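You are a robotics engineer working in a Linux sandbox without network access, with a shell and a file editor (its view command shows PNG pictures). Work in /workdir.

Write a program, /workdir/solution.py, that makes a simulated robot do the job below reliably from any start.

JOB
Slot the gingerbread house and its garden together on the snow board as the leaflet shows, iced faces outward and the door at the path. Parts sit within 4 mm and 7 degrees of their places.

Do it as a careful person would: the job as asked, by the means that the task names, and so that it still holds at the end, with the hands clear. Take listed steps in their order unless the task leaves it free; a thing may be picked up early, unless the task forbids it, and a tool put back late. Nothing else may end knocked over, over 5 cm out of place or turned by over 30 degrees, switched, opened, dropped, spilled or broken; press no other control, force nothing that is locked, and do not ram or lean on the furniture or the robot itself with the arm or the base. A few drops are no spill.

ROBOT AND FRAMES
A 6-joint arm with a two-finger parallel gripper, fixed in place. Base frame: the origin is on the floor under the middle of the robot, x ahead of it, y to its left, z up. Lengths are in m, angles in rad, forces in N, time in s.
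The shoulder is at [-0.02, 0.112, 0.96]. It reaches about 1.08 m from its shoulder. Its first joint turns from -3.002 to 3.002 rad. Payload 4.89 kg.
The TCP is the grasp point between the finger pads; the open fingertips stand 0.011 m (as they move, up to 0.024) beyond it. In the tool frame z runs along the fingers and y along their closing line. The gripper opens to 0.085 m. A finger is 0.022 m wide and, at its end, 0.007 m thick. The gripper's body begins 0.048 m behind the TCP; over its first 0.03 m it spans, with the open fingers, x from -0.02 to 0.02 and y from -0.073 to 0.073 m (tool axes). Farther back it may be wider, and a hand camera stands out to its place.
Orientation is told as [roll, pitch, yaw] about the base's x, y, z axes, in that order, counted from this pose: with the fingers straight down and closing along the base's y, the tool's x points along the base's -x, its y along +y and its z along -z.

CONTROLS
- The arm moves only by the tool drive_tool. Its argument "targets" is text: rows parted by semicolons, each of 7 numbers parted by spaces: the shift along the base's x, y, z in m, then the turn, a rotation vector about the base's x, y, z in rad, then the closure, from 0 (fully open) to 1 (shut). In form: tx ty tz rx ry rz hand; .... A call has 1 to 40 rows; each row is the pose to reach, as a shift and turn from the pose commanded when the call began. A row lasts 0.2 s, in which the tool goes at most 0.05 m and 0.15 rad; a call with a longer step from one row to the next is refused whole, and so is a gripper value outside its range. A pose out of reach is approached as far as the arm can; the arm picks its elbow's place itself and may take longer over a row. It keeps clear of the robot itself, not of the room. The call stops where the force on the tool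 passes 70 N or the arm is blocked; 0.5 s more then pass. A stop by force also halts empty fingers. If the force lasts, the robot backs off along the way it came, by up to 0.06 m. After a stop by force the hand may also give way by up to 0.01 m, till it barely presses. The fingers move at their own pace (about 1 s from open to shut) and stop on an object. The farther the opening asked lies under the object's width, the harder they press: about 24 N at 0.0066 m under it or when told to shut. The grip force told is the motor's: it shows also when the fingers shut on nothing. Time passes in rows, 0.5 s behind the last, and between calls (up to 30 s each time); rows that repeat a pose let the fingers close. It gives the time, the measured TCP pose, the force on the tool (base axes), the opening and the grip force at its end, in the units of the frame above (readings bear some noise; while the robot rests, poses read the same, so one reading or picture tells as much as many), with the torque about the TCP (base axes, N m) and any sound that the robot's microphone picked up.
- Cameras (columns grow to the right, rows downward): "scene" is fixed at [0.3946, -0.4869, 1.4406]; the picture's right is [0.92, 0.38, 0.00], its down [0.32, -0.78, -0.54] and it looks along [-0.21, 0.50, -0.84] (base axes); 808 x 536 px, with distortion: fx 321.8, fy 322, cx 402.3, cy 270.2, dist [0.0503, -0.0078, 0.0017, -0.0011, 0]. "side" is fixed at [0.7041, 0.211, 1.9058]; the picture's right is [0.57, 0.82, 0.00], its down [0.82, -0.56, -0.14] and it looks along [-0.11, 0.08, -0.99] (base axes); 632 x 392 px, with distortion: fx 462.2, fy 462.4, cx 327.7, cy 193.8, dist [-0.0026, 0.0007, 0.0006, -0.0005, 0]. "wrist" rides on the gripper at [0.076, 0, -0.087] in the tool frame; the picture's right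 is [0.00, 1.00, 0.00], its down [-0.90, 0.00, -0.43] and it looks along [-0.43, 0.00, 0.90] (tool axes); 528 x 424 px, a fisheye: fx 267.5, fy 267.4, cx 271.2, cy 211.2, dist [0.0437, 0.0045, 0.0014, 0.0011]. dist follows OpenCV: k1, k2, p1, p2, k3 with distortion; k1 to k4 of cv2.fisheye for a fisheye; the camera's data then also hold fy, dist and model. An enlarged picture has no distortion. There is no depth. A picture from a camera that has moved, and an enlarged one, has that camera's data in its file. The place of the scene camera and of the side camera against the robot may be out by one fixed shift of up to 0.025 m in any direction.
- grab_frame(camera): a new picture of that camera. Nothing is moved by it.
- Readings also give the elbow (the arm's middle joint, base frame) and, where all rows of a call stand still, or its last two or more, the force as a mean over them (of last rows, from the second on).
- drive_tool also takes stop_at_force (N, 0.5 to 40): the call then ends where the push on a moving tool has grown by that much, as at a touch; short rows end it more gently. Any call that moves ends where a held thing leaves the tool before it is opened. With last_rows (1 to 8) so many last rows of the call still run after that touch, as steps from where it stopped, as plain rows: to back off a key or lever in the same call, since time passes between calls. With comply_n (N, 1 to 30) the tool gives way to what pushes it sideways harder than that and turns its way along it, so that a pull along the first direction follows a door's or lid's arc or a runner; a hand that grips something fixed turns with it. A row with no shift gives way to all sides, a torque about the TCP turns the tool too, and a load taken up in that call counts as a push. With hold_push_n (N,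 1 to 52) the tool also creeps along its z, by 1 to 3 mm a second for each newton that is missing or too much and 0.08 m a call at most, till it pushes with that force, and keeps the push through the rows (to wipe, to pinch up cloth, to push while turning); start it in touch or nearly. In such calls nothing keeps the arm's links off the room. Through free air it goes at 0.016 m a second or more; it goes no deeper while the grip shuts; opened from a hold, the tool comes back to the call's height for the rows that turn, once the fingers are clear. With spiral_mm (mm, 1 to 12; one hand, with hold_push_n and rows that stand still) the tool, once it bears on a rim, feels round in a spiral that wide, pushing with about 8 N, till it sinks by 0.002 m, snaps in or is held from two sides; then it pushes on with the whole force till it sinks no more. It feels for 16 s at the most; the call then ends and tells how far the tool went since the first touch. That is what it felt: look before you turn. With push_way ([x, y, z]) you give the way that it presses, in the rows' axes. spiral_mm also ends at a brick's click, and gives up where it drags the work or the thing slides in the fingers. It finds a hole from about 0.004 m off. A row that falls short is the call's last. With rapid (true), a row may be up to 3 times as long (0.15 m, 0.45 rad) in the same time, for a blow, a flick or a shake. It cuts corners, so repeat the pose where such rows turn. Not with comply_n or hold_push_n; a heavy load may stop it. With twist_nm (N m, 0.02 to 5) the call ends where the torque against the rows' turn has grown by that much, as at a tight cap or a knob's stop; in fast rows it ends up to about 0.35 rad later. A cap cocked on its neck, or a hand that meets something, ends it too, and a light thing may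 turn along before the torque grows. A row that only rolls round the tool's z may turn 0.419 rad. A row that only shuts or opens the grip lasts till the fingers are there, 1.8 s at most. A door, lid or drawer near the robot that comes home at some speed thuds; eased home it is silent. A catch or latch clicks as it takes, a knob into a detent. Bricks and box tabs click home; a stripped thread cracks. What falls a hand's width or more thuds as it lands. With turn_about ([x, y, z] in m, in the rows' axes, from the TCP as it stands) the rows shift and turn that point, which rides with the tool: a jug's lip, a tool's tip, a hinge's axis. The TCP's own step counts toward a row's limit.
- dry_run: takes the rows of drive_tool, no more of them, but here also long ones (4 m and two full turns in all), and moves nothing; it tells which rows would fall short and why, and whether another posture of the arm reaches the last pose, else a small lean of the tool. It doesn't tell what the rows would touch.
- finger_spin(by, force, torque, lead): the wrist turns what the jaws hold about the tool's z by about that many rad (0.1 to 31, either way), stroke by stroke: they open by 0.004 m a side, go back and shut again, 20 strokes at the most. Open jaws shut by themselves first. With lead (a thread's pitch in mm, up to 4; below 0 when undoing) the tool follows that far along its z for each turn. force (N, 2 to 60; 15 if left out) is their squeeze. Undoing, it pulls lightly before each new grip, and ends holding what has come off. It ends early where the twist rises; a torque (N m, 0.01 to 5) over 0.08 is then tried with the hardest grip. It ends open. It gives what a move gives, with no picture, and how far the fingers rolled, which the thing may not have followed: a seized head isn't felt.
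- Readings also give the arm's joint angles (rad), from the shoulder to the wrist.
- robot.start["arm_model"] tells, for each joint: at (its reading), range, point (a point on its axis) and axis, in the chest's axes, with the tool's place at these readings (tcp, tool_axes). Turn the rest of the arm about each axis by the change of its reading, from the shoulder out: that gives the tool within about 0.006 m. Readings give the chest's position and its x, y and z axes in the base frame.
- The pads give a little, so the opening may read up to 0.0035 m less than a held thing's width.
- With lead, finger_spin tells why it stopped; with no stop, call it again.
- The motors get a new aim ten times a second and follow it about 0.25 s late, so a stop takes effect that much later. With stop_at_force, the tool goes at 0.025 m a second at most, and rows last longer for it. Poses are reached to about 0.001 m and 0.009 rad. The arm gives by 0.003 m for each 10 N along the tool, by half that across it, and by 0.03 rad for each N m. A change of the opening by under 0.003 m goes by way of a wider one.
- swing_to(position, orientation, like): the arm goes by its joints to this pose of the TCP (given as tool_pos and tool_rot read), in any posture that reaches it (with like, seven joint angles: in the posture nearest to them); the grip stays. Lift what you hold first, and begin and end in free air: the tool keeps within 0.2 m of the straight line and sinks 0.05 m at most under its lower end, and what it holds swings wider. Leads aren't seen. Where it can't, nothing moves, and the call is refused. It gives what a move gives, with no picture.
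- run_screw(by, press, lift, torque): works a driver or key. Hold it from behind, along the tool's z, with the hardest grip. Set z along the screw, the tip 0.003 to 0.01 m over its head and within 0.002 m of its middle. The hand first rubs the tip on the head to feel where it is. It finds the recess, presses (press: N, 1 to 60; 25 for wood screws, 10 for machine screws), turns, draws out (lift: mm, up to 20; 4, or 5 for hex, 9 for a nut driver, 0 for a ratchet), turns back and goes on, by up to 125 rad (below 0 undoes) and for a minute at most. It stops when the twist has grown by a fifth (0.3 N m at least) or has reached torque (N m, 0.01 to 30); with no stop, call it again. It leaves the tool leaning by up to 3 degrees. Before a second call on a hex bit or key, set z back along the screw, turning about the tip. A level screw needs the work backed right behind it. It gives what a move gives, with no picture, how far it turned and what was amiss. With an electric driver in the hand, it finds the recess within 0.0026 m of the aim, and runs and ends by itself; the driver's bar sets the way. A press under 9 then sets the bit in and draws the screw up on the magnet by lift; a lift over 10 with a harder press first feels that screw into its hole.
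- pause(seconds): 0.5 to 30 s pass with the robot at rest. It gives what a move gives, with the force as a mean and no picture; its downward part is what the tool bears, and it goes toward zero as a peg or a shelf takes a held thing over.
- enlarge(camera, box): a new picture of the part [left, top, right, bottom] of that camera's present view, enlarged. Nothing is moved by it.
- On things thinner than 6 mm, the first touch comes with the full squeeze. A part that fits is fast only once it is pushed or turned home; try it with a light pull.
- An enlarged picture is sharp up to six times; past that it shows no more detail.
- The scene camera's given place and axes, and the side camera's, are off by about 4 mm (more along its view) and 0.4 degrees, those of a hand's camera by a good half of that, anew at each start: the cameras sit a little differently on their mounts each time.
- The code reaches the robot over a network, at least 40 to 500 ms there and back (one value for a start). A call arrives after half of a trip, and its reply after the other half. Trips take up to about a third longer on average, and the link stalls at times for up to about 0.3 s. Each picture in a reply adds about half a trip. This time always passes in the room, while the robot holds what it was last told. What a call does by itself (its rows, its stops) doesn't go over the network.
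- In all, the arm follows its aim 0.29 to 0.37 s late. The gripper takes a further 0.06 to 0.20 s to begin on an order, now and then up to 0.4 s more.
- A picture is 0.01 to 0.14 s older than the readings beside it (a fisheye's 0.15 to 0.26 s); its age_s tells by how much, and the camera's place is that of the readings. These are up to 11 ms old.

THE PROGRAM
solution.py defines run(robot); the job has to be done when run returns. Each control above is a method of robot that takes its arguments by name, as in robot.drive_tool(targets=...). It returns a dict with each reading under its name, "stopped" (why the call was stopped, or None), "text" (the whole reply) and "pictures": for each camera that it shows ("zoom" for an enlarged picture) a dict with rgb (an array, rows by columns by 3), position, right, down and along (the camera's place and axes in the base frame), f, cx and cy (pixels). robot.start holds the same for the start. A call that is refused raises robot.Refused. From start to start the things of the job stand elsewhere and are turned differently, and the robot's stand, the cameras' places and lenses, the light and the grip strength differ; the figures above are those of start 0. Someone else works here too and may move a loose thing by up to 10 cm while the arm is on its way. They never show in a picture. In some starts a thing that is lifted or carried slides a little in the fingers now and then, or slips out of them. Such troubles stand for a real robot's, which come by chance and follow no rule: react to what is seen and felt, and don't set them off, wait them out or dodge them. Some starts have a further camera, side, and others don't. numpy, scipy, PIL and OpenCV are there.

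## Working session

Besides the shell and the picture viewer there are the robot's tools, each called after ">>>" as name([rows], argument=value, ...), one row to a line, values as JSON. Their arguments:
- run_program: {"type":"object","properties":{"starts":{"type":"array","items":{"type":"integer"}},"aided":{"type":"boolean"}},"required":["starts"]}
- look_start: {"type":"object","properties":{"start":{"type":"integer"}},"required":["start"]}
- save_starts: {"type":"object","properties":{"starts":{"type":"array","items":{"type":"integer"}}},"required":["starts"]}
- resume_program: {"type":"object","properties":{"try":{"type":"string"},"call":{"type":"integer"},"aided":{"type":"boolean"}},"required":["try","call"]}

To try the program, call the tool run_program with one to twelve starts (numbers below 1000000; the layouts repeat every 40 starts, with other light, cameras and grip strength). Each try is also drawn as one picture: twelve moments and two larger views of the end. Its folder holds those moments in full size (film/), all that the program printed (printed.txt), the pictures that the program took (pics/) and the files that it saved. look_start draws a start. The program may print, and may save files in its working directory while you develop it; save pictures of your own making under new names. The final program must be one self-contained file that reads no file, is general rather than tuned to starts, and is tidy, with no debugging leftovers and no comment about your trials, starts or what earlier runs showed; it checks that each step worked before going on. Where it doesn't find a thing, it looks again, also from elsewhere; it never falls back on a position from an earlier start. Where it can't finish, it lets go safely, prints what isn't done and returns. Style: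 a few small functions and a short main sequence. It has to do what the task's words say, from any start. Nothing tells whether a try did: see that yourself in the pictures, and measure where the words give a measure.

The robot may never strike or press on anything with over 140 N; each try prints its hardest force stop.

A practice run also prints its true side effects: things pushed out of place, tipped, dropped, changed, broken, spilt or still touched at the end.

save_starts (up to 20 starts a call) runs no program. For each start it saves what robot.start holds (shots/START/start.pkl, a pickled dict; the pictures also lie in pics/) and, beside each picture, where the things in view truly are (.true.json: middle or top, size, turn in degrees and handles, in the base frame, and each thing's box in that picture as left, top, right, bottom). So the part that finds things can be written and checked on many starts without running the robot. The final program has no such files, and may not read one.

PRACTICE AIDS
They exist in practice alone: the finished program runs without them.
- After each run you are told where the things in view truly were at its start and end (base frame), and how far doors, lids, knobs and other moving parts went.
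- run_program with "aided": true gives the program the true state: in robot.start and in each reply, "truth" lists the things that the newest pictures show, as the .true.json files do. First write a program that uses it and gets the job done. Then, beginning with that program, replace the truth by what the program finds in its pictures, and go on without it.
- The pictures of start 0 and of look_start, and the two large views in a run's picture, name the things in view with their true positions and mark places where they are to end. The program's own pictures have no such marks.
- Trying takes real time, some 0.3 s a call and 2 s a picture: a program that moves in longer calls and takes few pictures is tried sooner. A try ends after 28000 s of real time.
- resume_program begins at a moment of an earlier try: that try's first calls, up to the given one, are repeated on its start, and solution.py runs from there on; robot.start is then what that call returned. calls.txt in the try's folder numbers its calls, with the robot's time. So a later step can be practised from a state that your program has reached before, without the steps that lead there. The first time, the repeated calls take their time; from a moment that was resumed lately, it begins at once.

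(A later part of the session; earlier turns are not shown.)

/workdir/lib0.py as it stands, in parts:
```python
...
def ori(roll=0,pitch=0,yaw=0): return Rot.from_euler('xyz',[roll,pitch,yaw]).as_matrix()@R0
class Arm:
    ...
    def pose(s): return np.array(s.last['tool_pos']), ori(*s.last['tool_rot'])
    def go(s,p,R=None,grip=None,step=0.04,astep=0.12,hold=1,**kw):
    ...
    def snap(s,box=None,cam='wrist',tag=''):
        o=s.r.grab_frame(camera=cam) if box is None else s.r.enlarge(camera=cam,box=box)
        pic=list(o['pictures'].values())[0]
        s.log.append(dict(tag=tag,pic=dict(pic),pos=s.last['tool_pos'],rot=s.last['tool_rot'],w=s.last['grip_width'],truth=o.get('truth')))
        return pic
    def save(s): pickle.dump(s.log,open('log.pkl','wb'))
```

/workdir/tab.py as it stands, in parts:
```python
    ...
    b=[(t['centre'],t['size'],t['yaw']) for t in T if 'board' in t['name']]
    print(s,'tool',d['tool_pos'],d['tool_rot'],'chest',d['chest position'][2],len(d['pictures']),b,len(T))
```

View /workdir/tmp_m.png

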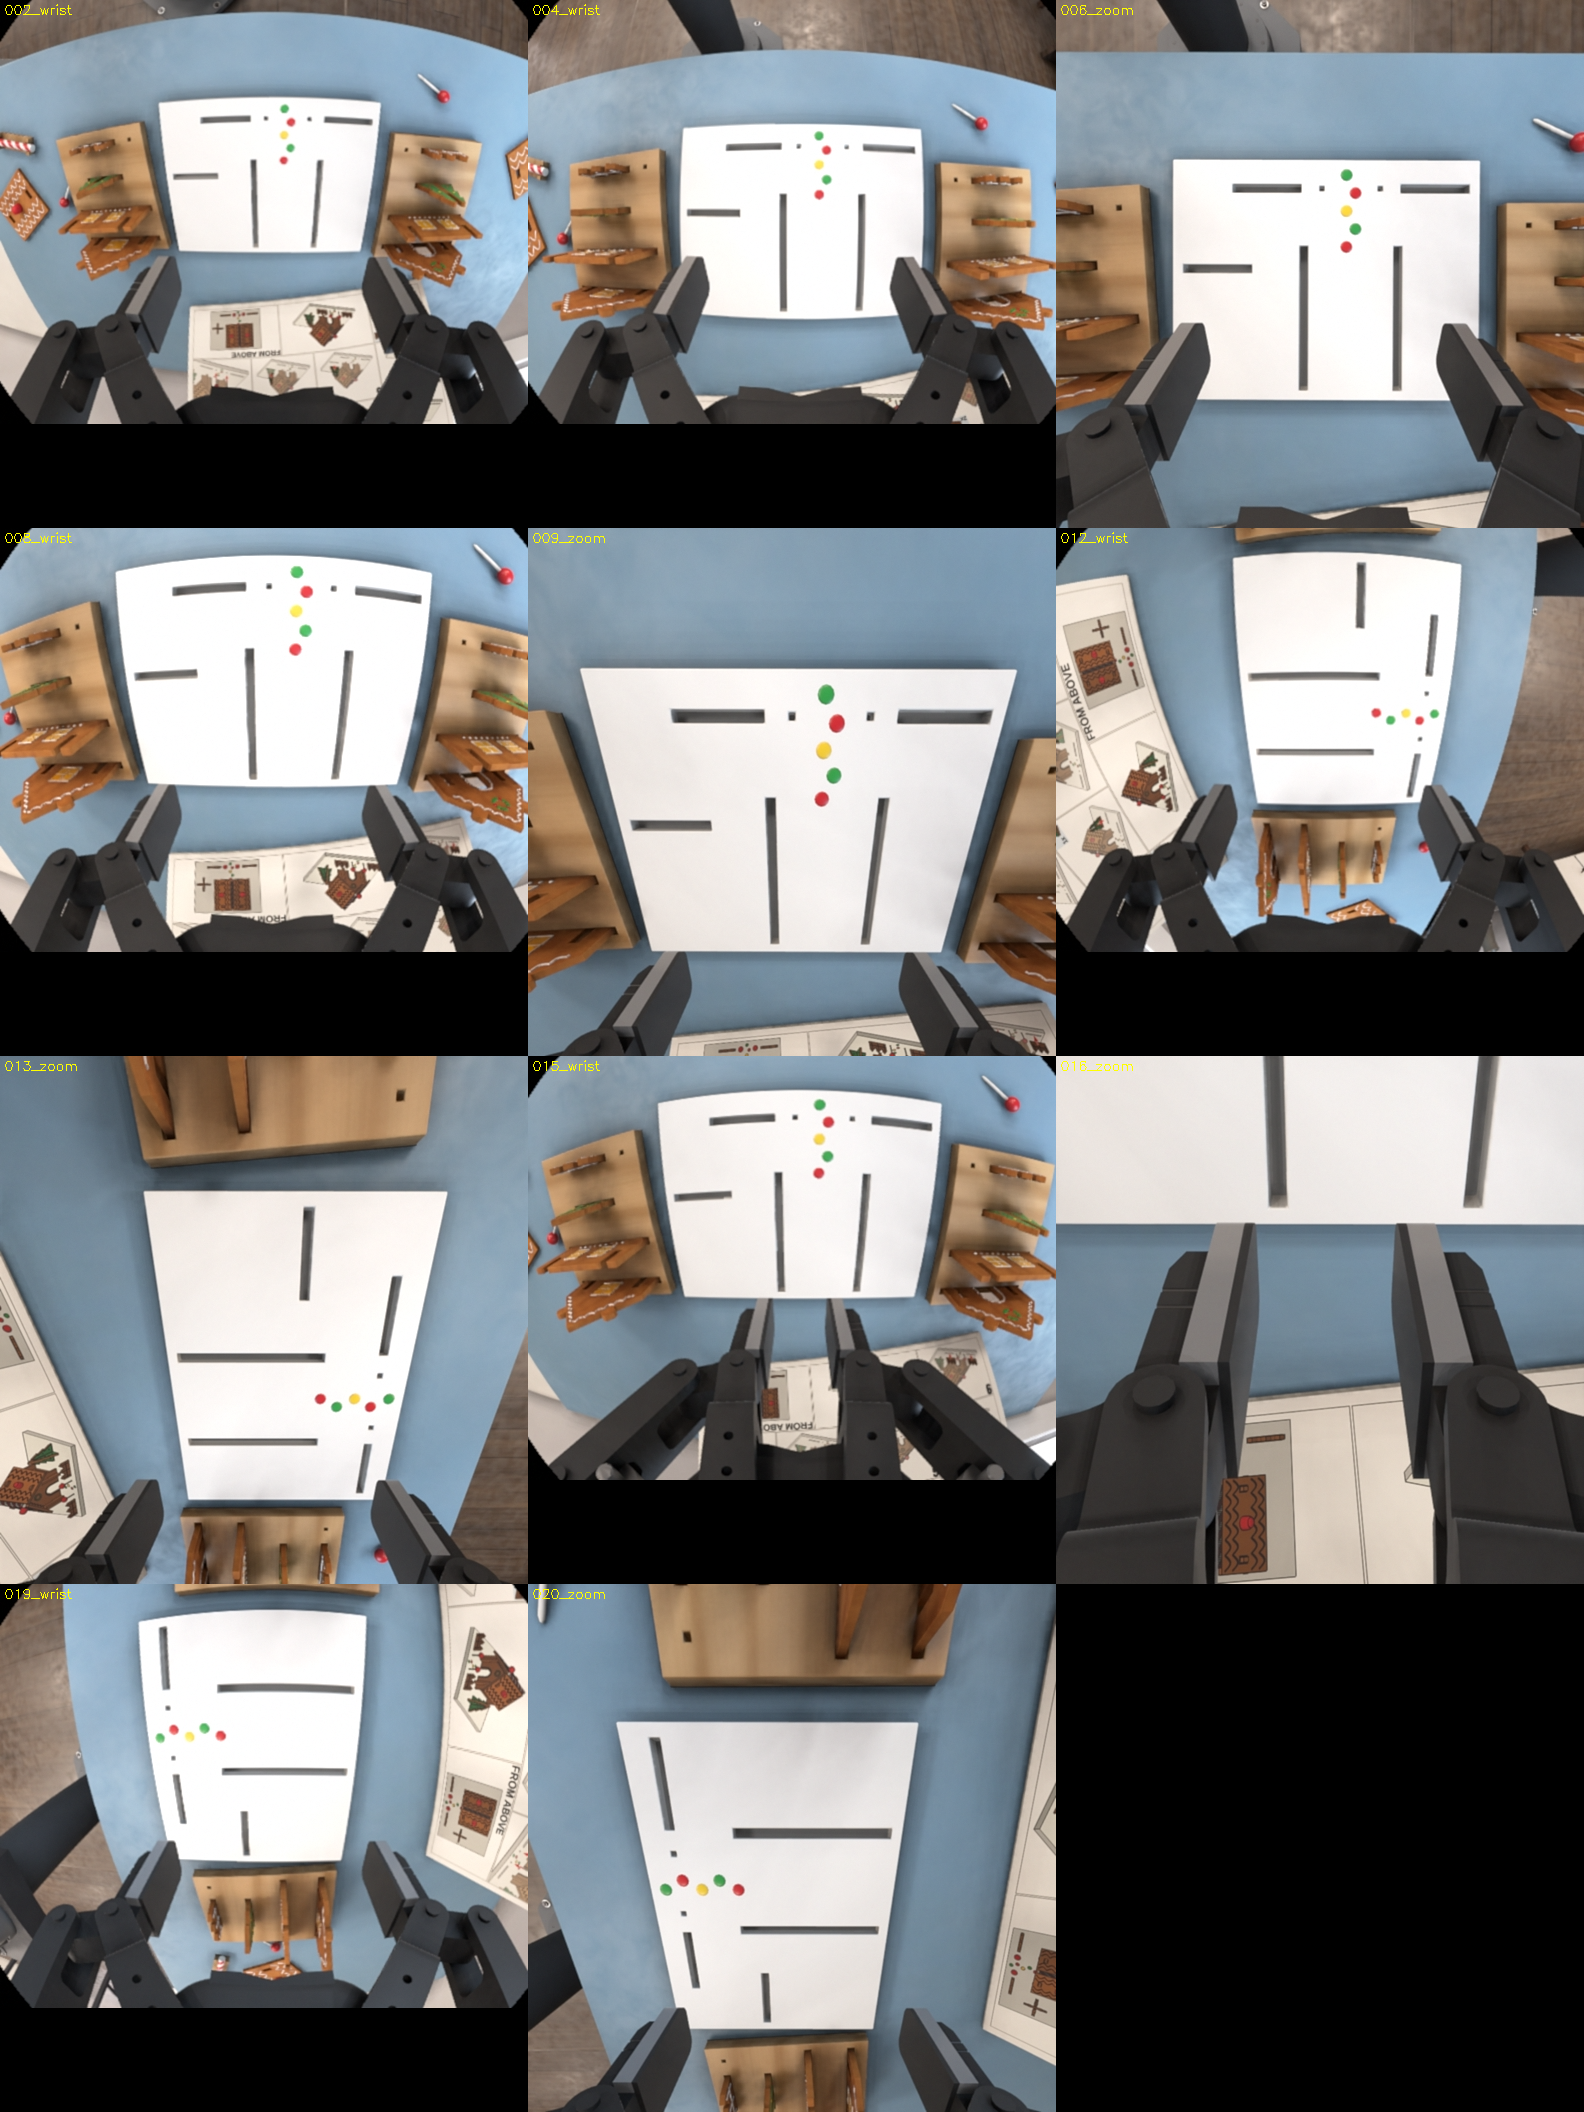

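```bash
cd /workdir; cat > geo.py <<'E'
import numpy as np, cv2
def cam_axes(pic): return np.array([pic['right'],pic['down'],pic['along']],float)
def project(pic,P):
    q=(np.asarray(P,float)-pic['position'])@cam_axes(pic).T
    x,y,z=q[...,0],q[...,1],q[...,2]
    m=pic.get('model'); k=pic.get('dist')
    if m=='fisheye':
        r=np.hypot(x,y)+1e-12; t=np.arctan2(r,z); t2=t*t
        d=t*(1+t2*(k[0]+t2*(k[1]+t2*(k[2]+t2*k[3]))))/r
        u,v=x*d,y*d
    else:
        u,v=x/z,y/z
        if m=='radial':
            r2=u*u+v*v; g=1+r2*(k[0]+r2*(k[1]+r2*k[4]))
            u,v=u*g+2*k[2]*u*v+k[3]*(r2+2*u*u), v*g+k[2]*(r2+2*v*v)+2*k[3]*u*v
    return np.stack([pic['f']*u+pic['cx'],pic.get('fy',pic['f'])*v+pic['cy']],-1)
def rectify(pic,o,ex,ey,xr,yr,res=0.25,grid=10):
    """xr,yr in mm; ey is up"""
    xs=np.arange(xr[0],xr[1],res); ys=np.arange(yr[1],yr[0],-res)
    X,Y=np.meshgrid(xs,ys)
    P=np.array(o)+X[...,None]*1e-3*np.array(ex)+Y[...,None]*1e-3*np.array(ey)
    uv=project(pic,P).astype(np.float32)
    im=cv2.remap(pic['rgb'][:,:,::-1].copy(),uv[...,0],uv[...,1],cv2.INTER_CUBIC)
    if grid:
        ov=im.copy()
        for x in range(int(np.ceil(xr[0]/grid))*grid,int(xr[1]),grid):
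            c=int(round((x-xr[0])/res)); cv2.line(ov,(c,0),(c,im.shape[0]),(0,255,255) if x else (0,0,255),1)
        for y in range(int(np.ceil(yr[0]/grid))*grid,int(yr[1]),grid):
            c=int(round((yr[1]-y)/res)); cv2.line(ov,(0,c),(im.shape[1],c),(0,255,255) if y else (0,0,255),1)
        im=cv2.addWeighted(im,.7,ov,.3,0)
        for x in range(int(np.ceil(xr[0]/grid))*grid,int(xr[1]),grid):
            cv2.putText(im,str(x),(int((x-xr[0])/res)-8,10),0,.33,(255,0,255),1)
        for y in range(int(np.ceil(yr[0]/grid))*grid,int(yr[1]),grid):
            cv2.putText(im,str(y),(0,int((yr[1]-y)/res)+4),0,.33,(255,0,255),1)
    return im
E
cat lib0.py geo.py > solution.py; cat >> solution.py <<'E'
def zoom_on(a,robot,cam,P,half,tag=''):
    pic=robot.start['pictures'][cam]
    c=project(pic,P); d=np.linalg.norm(np.array(P)-pic['position']); h=half/d*pic['f']
    asp=pic['rgb'].shape[1]/pic['rgb'].shape[0]
    return a.snap([int(c[0]-h*asp),int(c[1]-h),int(c[0]+h*asp),int(c[1]+h)],cam,tag)
def run(robot):
    a=Arm(robot)
    C=robot.start['pictures']['scene']['position']
    P=np.array([0.45,0.1,1.05])
    v=C-P; el=np.arctan2(v[2],np.hypot(v[0],v[1])); az=np.arctan2(v[1],v[0])
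    print(el,az)
    R=ori(0,el,az+np.pi)   # camera on the scene camera's side
    R=ori(0,-el,az)
    a.go(P,ori()); a.go(P,R); a.go(P,R)
    for g in (0,0.5,0.7,0.8,0.92):
        a.go(P,R,grip=g,hold=4); zoom_on(a,robot,'scene',P-R[:,2]*0.06,0.1,'g')
    R=ori(-el,0,az+np.pi/2)
    a.go(P,R); a.go(P,R)
    zoom_on(a,robot,'scene',P-R[:,2]*0.09,0.14,'s')
    a.save()
E
```

```text
(no output)
```

>>> run_program(starts=[0], aided=true)

```text
start 0: the program ran to its end; ended at 26 s after 16 calls; force stops 0; side effects: none; picture: runs/006_start0/film.png
truly, at the start (base frame, m): gingerbread side wall middle [0.69, 0.536, 0.782], turned -90.0 degrees; gingerbread door gable middle [0.74, 0.537, 0.801], turned -90.0 degrees; gingerbread roof panel middle [0.587, 0.762, 0.752], turned 35.0 degrees; gingerbread fence middle [0.59, 0.536, 0.767], turned -90.0 degrees; forked fir half middle [0.64, 0.536, 0.783], turned -90.0 degrees; red lollipop middle [0.504, 0.516, 0.746], turned 148.0 degrees; gingerbread side wall middle [0.679, 0.067, 0.782], turned -86.0 degrees; gingerbread window gable middle [0.729, 0.07, 0.801], turned -86.0 degrees; gingerbread roof panel middle [0.678, -0.165, 0.752], turned 33.0 degrees; gingerbread fence middle [0.58, 0.06, 0.767], turned -86.0 degrees; pointed fir half middle [0.63, 0.063, 0.785], turned -86.0 degrees; red lollipop middle [0.652, -0.027, 0.746], turned -152.0 degrees; peppermint stick middle [0.559, -0.127, 0.754], turned -13.0 degrees; grooved snow board middle [0.64, 0.3, 0.748], turned -90.0 degrees; biscuit rack middle [0.665, 0.536, 0.748], turned -90.0 degrees
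truly, at the end (base frame, m): gingerbread side wall middle [0.69, 0.536, 0.782], turned -90.0 degrees; gingerbread door gable middle [0.74, 0.537, 0.801], turned -90.0 degrees; gingerbread roof panel middle [0.587, 0.762, 0.752], turned 35.0 degrees; gingerbread fence middle [0.59, 0.536, 0.767], turned -90.0 degrees; forked fir half middle [0.64, 0.536, 0.783], turned -90.0 degrees; red lollipop middle [0.504, 0.516, 0.746], turned 148.0 degrees; gingerbread side wall middle [0.679, 0.067, 0.782], turned -86.0 degrees; gingerbread window gable middle [0.729, 0.07, 0.801], turned -86.0 degrees; gingerbread roof panel middle [0.678, -0.165, 0.752], turned 33.0 degrees; gingerbread fence middle [0.58, 0.06, 0.767], turned -86.0 degrees; pointed fir half middle [0.63, 0.063, 0.785], turned -86.0 degrees; red lollipop middle [0.652, -0.027, 0.746], turned -152.0 degrees; peppermint stick middle [0.559, -0.127, 0.754], turned -13.0 degrees; biscuit rack middle [0.654, 0.065, 0.748], turned -86.0 degrees; wooden rest middle [0.559, -0.127, 0.747], turned -13.0 degrees; grooved snow board middle [0.64, 0.3, 0.748], turned -90.0 degrees
0.5851717801407219 -1.6649117313954582
go [0.45 0.1  1.05] err mm [-0.7  1.9 -0.8] rot [ 0.     0.    -0.002] F [-0.6, -0.5, -0.2] w 0.085 None []
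go [0.45 0.1  1.05] err mm [ 0.5 -2.1  0.8] rot [-0.0046  0.0029  0.0032] F [-0.3, 1.0, -0.8] w 0.085 None []
go [0.45 0.1  1.05] err mm [ 0.1 -0.3 -0.4] rot [ 0.0071 -0.0007 -0.0051] F [-0.2, 0.5, 0.5] w 0.085 None []
go [0.45 0.1  1.05] err mm [0.2 0.2 0.8] rot [-0.0002 -0.0042  0.0047] F [0.0, -0.1, -0.1] w 0.085 None []
go [0.45 0.1  1.05] err mm [-0.2 -0.2  0.1] rot [-0.0046  0.0029  0.0002] F [0.7, -0.4, -0.7] w 0.042 None []
go [0.45 0.1  1.05] err mm [-0.3  0.7  0.1] rot [-0.0046  0.0029  0.0002] F [0.2, -0.3, -0.5] w 0.0253 None []
go [0.45 0.1  1.05] err mm [ 0.1 -0.3 -0.6] rot [ 0.0071 -0.0007 -0.0021] F [-0.4, -0.6, 0.2] w 0.0171 None []
go [0.45 0.1  1.05] err mm [-0.1 -0.1  0.2] rot [-0.0002 -0.0042 -0.0013] F [-0.1, 0.1, -0.1] w 0.0066 None []
go [0.45 0.1  1.05] err mm [0.  0.2 0.1] rot [-0.0024  0.0052  0.0051] F [0.0, -0.1, 0.5] w 0.0066 None []
go [0.45 0.1  1.05] err mm [-0.6 -0.1 -0.6] rot [ 0.0018 -0.0042 -0.0039] F [-0.5, 0.2, -0.4] w 0.0066 None []
```

```bash
cd /workdir; cat > t1.py <<'E'
import pickle,cv2,numpy as np
from geo import *; from lib0 import ori
L=pickle.load(open('runs/006_start0/log.pkl','rb'))
ims=[]
for e in L:
    R=ori(*e['rot']); p=np.array(e['pos']); print(e['rot'],e['w'],e['pic']['f'])
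    if e['tag']=='g': ims.append(rectify(e['pic'],p,R[:,1],-R[:,2],(-90,90),(-40,140),0.3))
    else: ims.append(rectify(e['pic'],p,R[:,0],-R[:,2],(-60,120),(-40,140),0.3))
cv2.imwrite('tmp_m.png',np.clip(np.vstack([np.hstack(ims[:3]),np.hstack(ims[3:])])*1.3,0,255))
E
python3 t1.py
```

```text
[0.005, -0.585, -1.663] 0.085 1930.2
[-0.003, -0.59, -1.663] 0.042 1930.2
[-0.003, -0.59, -1.663] 0.0253 1930.2
[0.0, -0.578, -1.667] 0.0171 1930.2
[0.005, -0.585, -1.669] 0.0066 1930.2
[-0.583, -0.004, -0.098] 0.0066 1390.4[ WARN:0@1.592] global loadsave.cpp:1063 imwrite_ Unsupported depth image for selected encoder is fallbacked to CV_8U.
```

View /workdir/tmp_m.png

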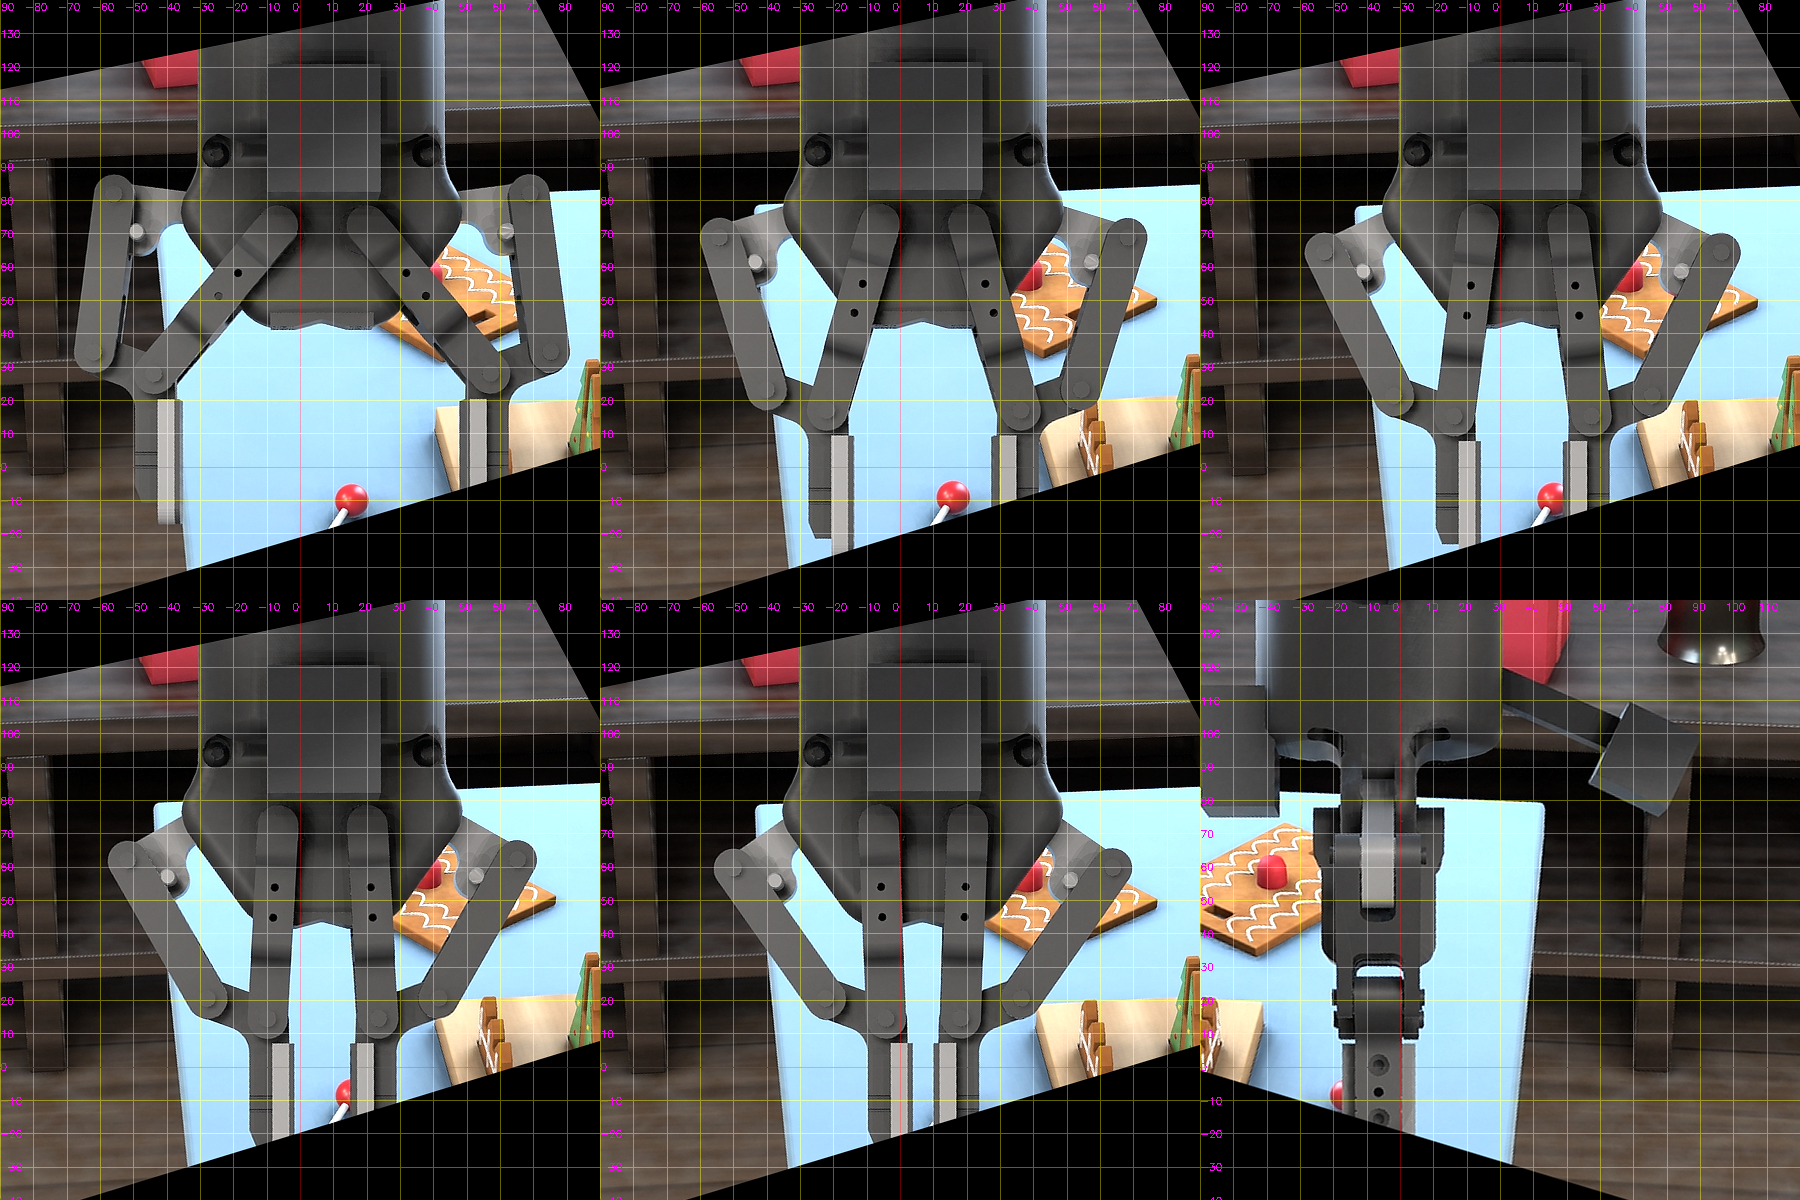

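```bash
cd /workdir; cat > t1.py <<'E'
import pickle,cv2,numpy as np
from geo import *; from lib0 import ori
L=pickle.load(open('runs/005_start0/log.pkl','rb'))
for e in L:
    p=e['pic']; R=ori(*e['rot'])
    print(e['pos'],e['rot'],p['f'],(R.T@(p['position']-e['pos'])).round(4),(R.T@p['along']).round(4),(R.T@p['right']).round(4))
ims=[rectify(L[i]['pic'],[.64,.3,.756],[0,-1,0],[1,0,0],(-150,150),(-120,120),0.2) for i in (4,)]
cv2.imwrite('tmp_m.png',np.vstack(ims))
E
python3 t1.py
```

```text
[0.6005, 0.303, 0.999] [0.0, 0.002, -0.002] 267.5 [ 0.0763 -0.0002 -0.0872] [-0.4324  0.001   0.9017] [2.3e-03 1.0e+00 1.0e-04]
[0.659, 0.2975, 0.9317] [0.0, 0.44, 0.002] 267.5 [ 0.076   0.0001 -0.0872] [-4.317e-01 -1.000e-04  9.020e-01] [2.e-04 1.e+00 2.e-04]
[0.659, 0.2975, 0.9317] [0.0, 0.44, 0.002] 315.9 [ 0.0761  0.0002 -0.0872] [-4.321e-01 -2.000e-04  9.019e-01] [3.e-04 1.e+00 4.e-04]
[0.6599, 0.2987, 0.8995] [-0.002, -0.001, 0.002] 267.5 [ 0.0757  0.0002 -0.0871] [-4.321e-01  9.000e-04  9.018e-01] [ 2.e-04  1.e+00 -1.e-03]
[0.6599, 0.2987, 0.8995] [-0.002, -0.001, 0.002] 289.6 [ 0.0757  0.0002 -0.0871] [-0.4321  0.001   0.9019] [ 3.e-04  1.e+00 -1.e-03]
[0.6602, 0.3008, 0.9299] [0.002, -0.002, 1.571] 267.5 [ 0.0755 -0.     -0.0874] [-4.298e-01 -1.000e-04  9.030e-01] [4.e-04 1.e+00 2.e-04]
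[0.6602, 0.3008, 0.9299] [0.002, -0.002, 1.571] 289.6 [ 0.0755 -0.     -0.0874] [-4.299e-01 -1.000e-04  9.029e-01] [2.e-04 1.e+00 2.e-04]
[0.6605, 0.2999, 0.9298] [0.002, -0.002, -0.002] 267.5 [ 0.0758  0.0002 -0.0873] [-4.312e-01  2.000e-04  9.023e-01] [2.2e-03 1.0e+00 8.0e-04]
[0.6605, 0.2999, 0.9298] [0.002, -0.002, -0.002] 687.7 [ 0.0758  0.0002 -0.0873] [-4.311e-01  4.000e-04  9.023e-01] [2.5e-03 1.0e+00 8.0e-04]
[0.6593, 0.3, 0.93] [0.002, 0.002, -1.571] 267.5 [ 0.0758  0.0006 -0.0872] [-4.300e-01  6.000e-04  9.028e-01] [0.0012 1.     0.    ]
[0.6593, 0.3, 0.93] [0.002, 0.002, -1.571] 289.6 [ 0.0758  0.0006 -0.0873] [-4.300e-01  8.000e-04  9.028e-01] [ 1.5e-03  1.0e+00 -1.0e-04]
[0.6593, 0.3, 0.93] [0.002, 0.002, -1.571] 321.8 [-0.7859 -0.2635 -0.5127] [ 0.4984 -0.2086  0.8415] [0.3823 0.924  0.0026]
```

View /workdir/tmp_m.png

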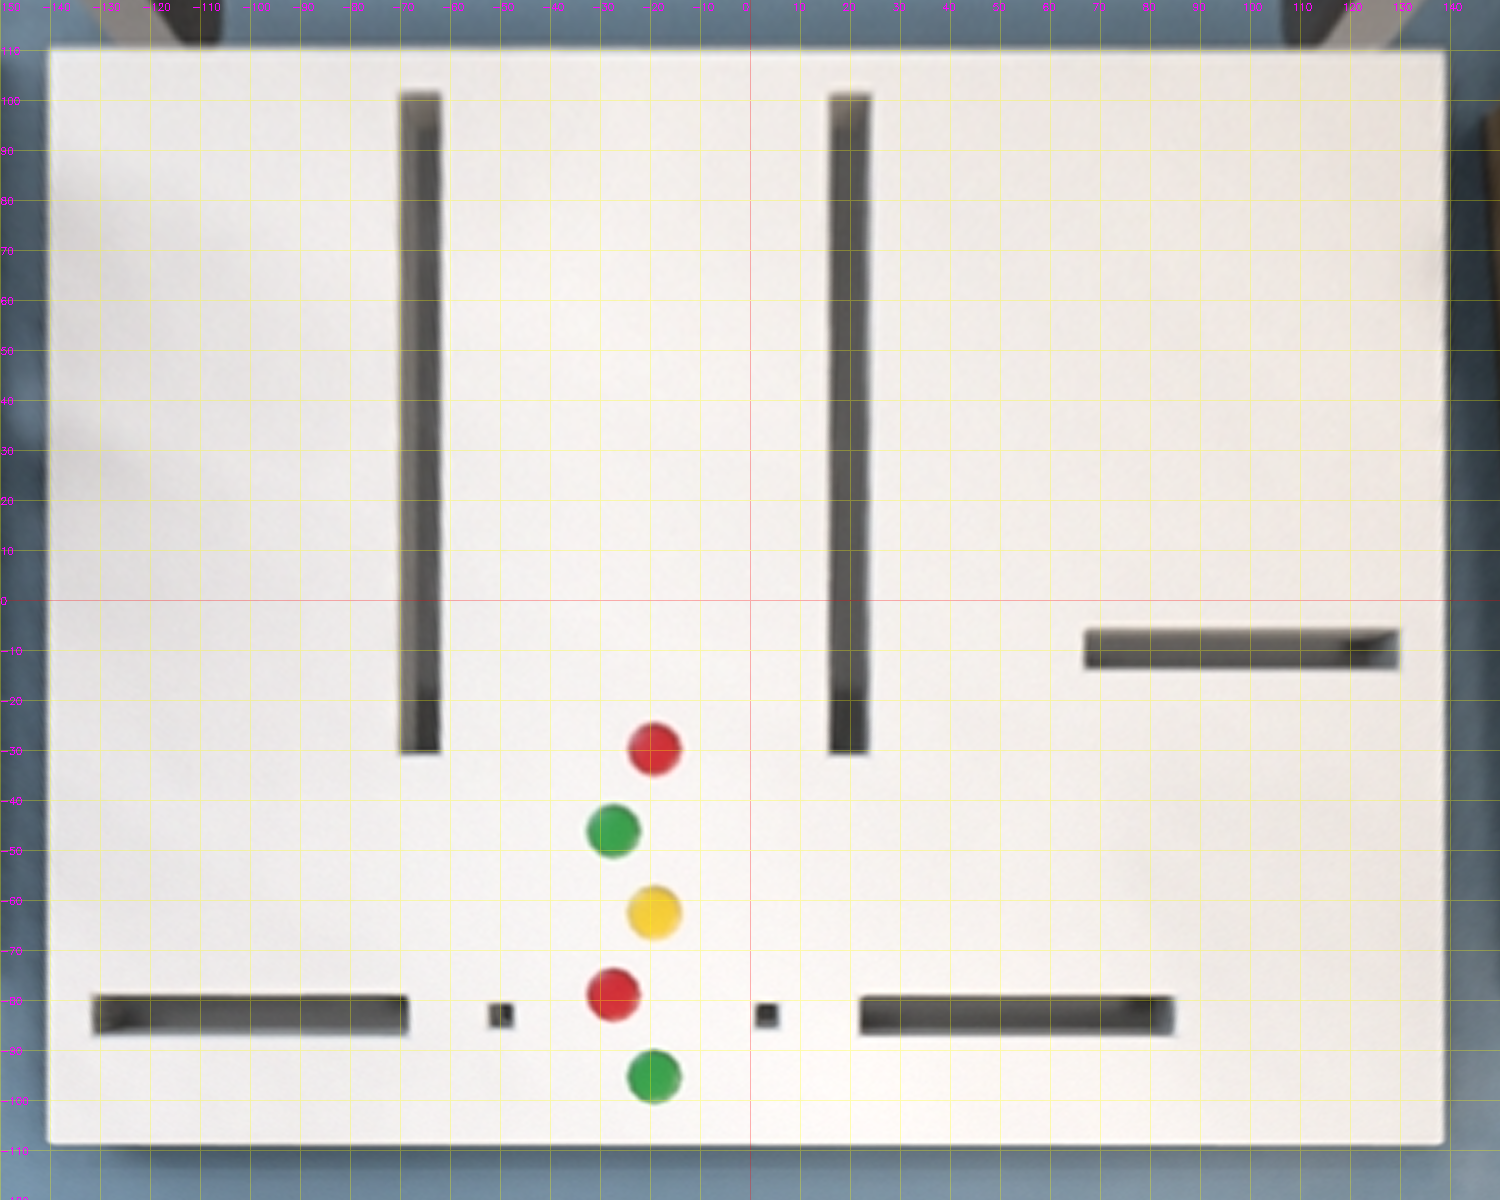

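```bash
cd /workdir; cat >> lib0.py <<'E'
def zoom_on(a,robot,cam,P,half,tag=''):
    pic=robot.start['pictures'][cam]
    if cam=='wrist':
        pic=dict(pic); p,R=a.pose(); pic['position']=p+R@np.array([.076,0,-.087]); pic['right']=R[:,1]; pic['down']=R@np.array([-.902,0,-.431]); pic['along']=R@np.array([-.431,0,.902])
    c=project(pic,P); d=np.linalg.norm(np.array(P)-pic['position']); h=half/d*pic['f']
    H,W=pic['rgb'].shape[:2]
    asp=1 if cam=='wrist' else W/H
    return a.snap([max(0,int(c[0]-h*asp)),max(0,int(c[1]-h)),min(W,int(c[0]+h*asp)),min(H,int(c[1]+h))],cam,tag)
def find(T,name,key=None):
    L=[t for t in T if name in t['name']]
    return L[0] if key is None else min(L,key=key)
E
cat lib0.py geo.py > solution.py; cat >> solution.py <<'E'
def run(robot):
    a=Arm(robot); T=robot.start['truth']
    C=robot.start['pictures']['scene']['position']
    P=np.array([0.55,-0.05,1.02])
    v=C-(P-[0,0,.05]); el=np.arctan2(v[2],np.hypot(v[0],v[1])); az=np.arctan2(v[1],v[0])
    Rs=ori(-el,0,az+np.pi/2)
    for name,dz in (('side wall',.007),('window gable',-.002),('pointed',.004),('fence',.016),('door gable',-.002),('forked',.006)):
        t=find(T,name,lambda t:t['centre'][1])
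        R=ori(0,0,np.radians(t['yaw']))
        g=np.array([t['centre'][0],t['centre'][1],t['foot_top_z'][1]+dz])
        up=g+[0,0,.11]
        a.go([*a.pose()[0][:2],0.98],grip=.8); a.go([*g[:2],0.98],R)
        a.go(g+[0,0,.04],R); a.go(g+[0,0,.04],R)
        a.go(g,R,stop_at_force=5); a.snap(tag=name+' pre')
        a.go(g,R,grip=1,hold=4); print(a.last['gripper_force'])
        a.go(g+[0,0,.02],R,step=.01); a.go([*g[:2],1.0],R)
        a.go(P,Rs); a.go(P,Rs)
        zoom_on(a,robot,'scene',P+Rs[:,2]*(t['size'][2]/2+dz),t['size'][2]/2+.02,name+' face')
        print(find(a.log[-1]['truth'],name,lambda t:-t['centre'][2]))
        a.go([*g[:2],1.0],R); a.go(g+[0,0,.02],R); a.go(g+[0,0,.02],R)
        a.snap(tag=name+' held')
        a.go(g,R,stop_at_force=4)
        a.go(a.pose()[0],R,grip=.8,hold=3)
        a.go([*g[:2],0.98],R)
    a.save()
E
```

```text
(no output)
```

>>> run_program(starts=[0], aided=true)

```text
start 0: the program ran to its end; ended at 207 s after 114 calls; force stops 0; side effects: cottage fir0 broken; cottage fir1 broken; picture: runs/007_start0/film.png
truly, at the start (base frame, m): gingerbread side wall middle [0.69, 0.536, 0.782], turned -90.0 degrees; gingerbread door gable middle [0.74, 0.537, 0.801], turned -90.0 degrees; gingerbread roof panel middle [0.587, 0.762, 0.752], turned 35.0 degrees; gingerbread fence middle [0.59, 0.536, 0.767], turned -90.0 degrees; forked fir half middle [0.64, 0.536, 0.783], turned -90.0 degrees; red lollipop middle [0.504, 0.516, 0.746], turned 148.0 degrees; gingerbread side wall middle [0.679, 0.067, 0.782], turned -86.0 degrees; gingerbread window gable middle [0.729, 0.07, 0.801], turned -86.0 degrees; gingerbread roof panel middle [0.678, -0.165, 0.752], turned 33.0 degrees; gingerbread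 fence middle [0.58, 0.06, 0.767], turned -86.0 degrees; pointed fir half middle [0.63, 0.063, 0.785], turned -86.0 degrees; red lollipop middle [0.652, -0.027, 0.746], turned -152.0 degrees; peppermint stick middle [0.559, -0.127, 0.754], turned -13.0 degrees; grooved snow board middle [0.64, 0.3, 0.748], turned -90.0 degrees; biscuit rack middle [0.665, 0.536, 0.748], turned -90.0 degrees
truly, at the end (base frame, m): gingerbread side wall middle [0.69, 0.536, 0.782], turned -90.0 degrees; gingerbread door gable middle [0.74, 0.537, 0.801], turned -90.0 degrees; gingerbread roof panel middle [0.587, 0.762, 0.752], turned 35.0 degrees; gingerbread fence middle [0.59, 0.536, 0.767], turned -90.0 degrees; forked fir half middle [5.8, 3.8, -59.962], turned -90.0 degrees; red lollipop middle [0.504, 0.516, 0.746], turned 148.0 degrees; gingerbread side wall middle [0.679, 0.067, 0.782], turned -86.0 degrees; gingerbread window gable middle [0.729, 0.07, 0.801], turned -86.0 degrees; gingerbread roof panel middle [0.678, -0.165, 0.752], turned 33.0 degrees; gingerbread fence middle [0.579, 0.058, 0.767], turned -86.0 degrees; pointed fir half middle [6.8, 3.8, -59.96], turned -86.0 degrees; red lollipop middle [0.652, -0.027, 0.746], turned -152.0 degrees; peppermint stick middle [0.559, -0.127, 0.754], turned -13.0 degrees; biscuit rack middle [0.665, 0.536, 0.748], turned -90.0 degrees; grooved snow board middle [0.64, 0.3, 0.748], turned -90.0 degrees; leaflet middle [0.944, 0.376, 0.873], turned -82.0 degrees
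.537 0.875] err mm [-0.2 -1.3  1.1] rot [-0.     -0.002  -0.0032] F [-0.4, 0.3, -0.6] w 0.0068 None []
go [0.74  0.537 0.875] err mm [0.  1.  0.2] rot [-0.     -0.002  -0.0032] F [0.1, -0.5, -0.6] w 0.0068 None []
go [0.74  0.537 0.855] err mm [0.2 0.  0.6] rot [-0.001  -0.      0.0048] F [-0.3, 1.3, 0.0] w 0.0068 None []
go [0.7402 0.537  0.8556] err mm [1.  0.5 0.2] rot [ 0.      0.     -0.0032] F [0.2, -0.5, -0.8] w 0.0169 None []
go [0.74  0.537 0.98 ] err mm [ 0.4 -1.2 -0.7] rot [ 0.      0.     -0.0032] F [-0.8, 0.3, 0.5] w 0.0173 None []
go [0.7404 0.5358 0.98  ] err mm [ 0.   0.1 -0.8] rot [0. 0. 0.] F [0.6, -0.4, 0.1] w 0.0173 None []
go [0.64  0.536 0.98 ] err mm [ 0.9 -0.9  1.4] rot [ 0.     -0.002   0.0048] F [-0.1, -0.5, 0.9] w 0.0173 None []
go [0.64  0.536 0.868] err mm [-0.7  2.2 -0.9] rot [-0.002   0.004  -0.0032] F [-0.7, 0.6, -0.9] w 0.0173 None []
go [0.64  0.536 0.868] err mm [-0.2 -0.5 -0.3] rot [-0.002   0.002   0.0048] F [-0.1, 0.3, 0.7] w 0.0173 None []
go [0.64  0.536 0.828] err mm [ 0.3 -0.2  1. ] rot [ 0.002  -0.005  -0.0032] F [0.4, -0.7, 0.4] w 0.0173 None []
go [0.64  0.536 0.828] err mm [-0.7  0.2 -0.5] rot [-0.001   0.004  -0.0032] F [-0.6, -0.5, 0.2] w 0.0075 None []
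23.9
go [0.64  0.536 0.848] err mm [0.3 0.  0.3] rot [-0.002   0.003   0.0048] F [-0.3, 1.4, -0.3] w 0.0075 None []
go [0.64  0.536 1.   ] err mm [ 0.1 -0.7 -0.2] rot [ 0.001  -0.005   0.0048] F [0.0, -0.5, 0.2] w 0.0075 None []
go [ 0.55 -0.05  1.02] err mm [-0.9 -2.3  1. ] rot [ 0.0032 -0.0022 -0.0073] F [-1.1, -1.0, 0.0] w 0.0075 None []
go [ 0.55 -0.05  1.02] err mm [ 0.1  0.8 -1.2] rot [-0.0084  0.0009  0.0017] F [-0.7, -0.4, -1.5] w 0.0075 None []
{'name': 'forked fir half', 'centre': [5.8, 3.8, -59.962], 'size': [0.06, 0.007, 0.077], 'yaw': -90.0, 'tilt': 0, 'foot_top_z': [-60.0, -59.923]}
go [0.64  0.536 1.   ] err mm [ 0.6  3.  -0.8] rot [ 0.005  -0.     -0.0002] F [0.4, -0.1, -0.5] w 0.0075 None []
go [0.64  0.536 0.848] err mm [-0.6 -1.9 -1.8] rot [-0.003  -0.002  -0.0002] F [-0.3, 0.0, -1.0] w 0.0075 None []
go [0.64  0.536 0.848] err mm [0.2 0.  0.6] rot [-0.003  -0.002  -0.0002] F [0.3, 0.5, -1.1] w 0.0075 None []
go [0.64  0.536 0.828] err mm [-0.5 -0.1  1.6] rot [ 0.004   0.001  -0.0002] F [-0.8, 0.2, 0.2] w 0.0075 None []
go [0.6395 0.5359 0.8296] err mm [0.  0.1 0.1] rot [ 0.004   0.001  -0.0002] F [0.0, -0.7, 0.2] w 0.0169 None []
go [0.64  0.536 0.98 ] err mm [ 1.7  0.6 -1.3] rot [-0.003  -0.002  -0.0002] F [0.5, 0.2, 0.6] w 0.0169 None []
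```

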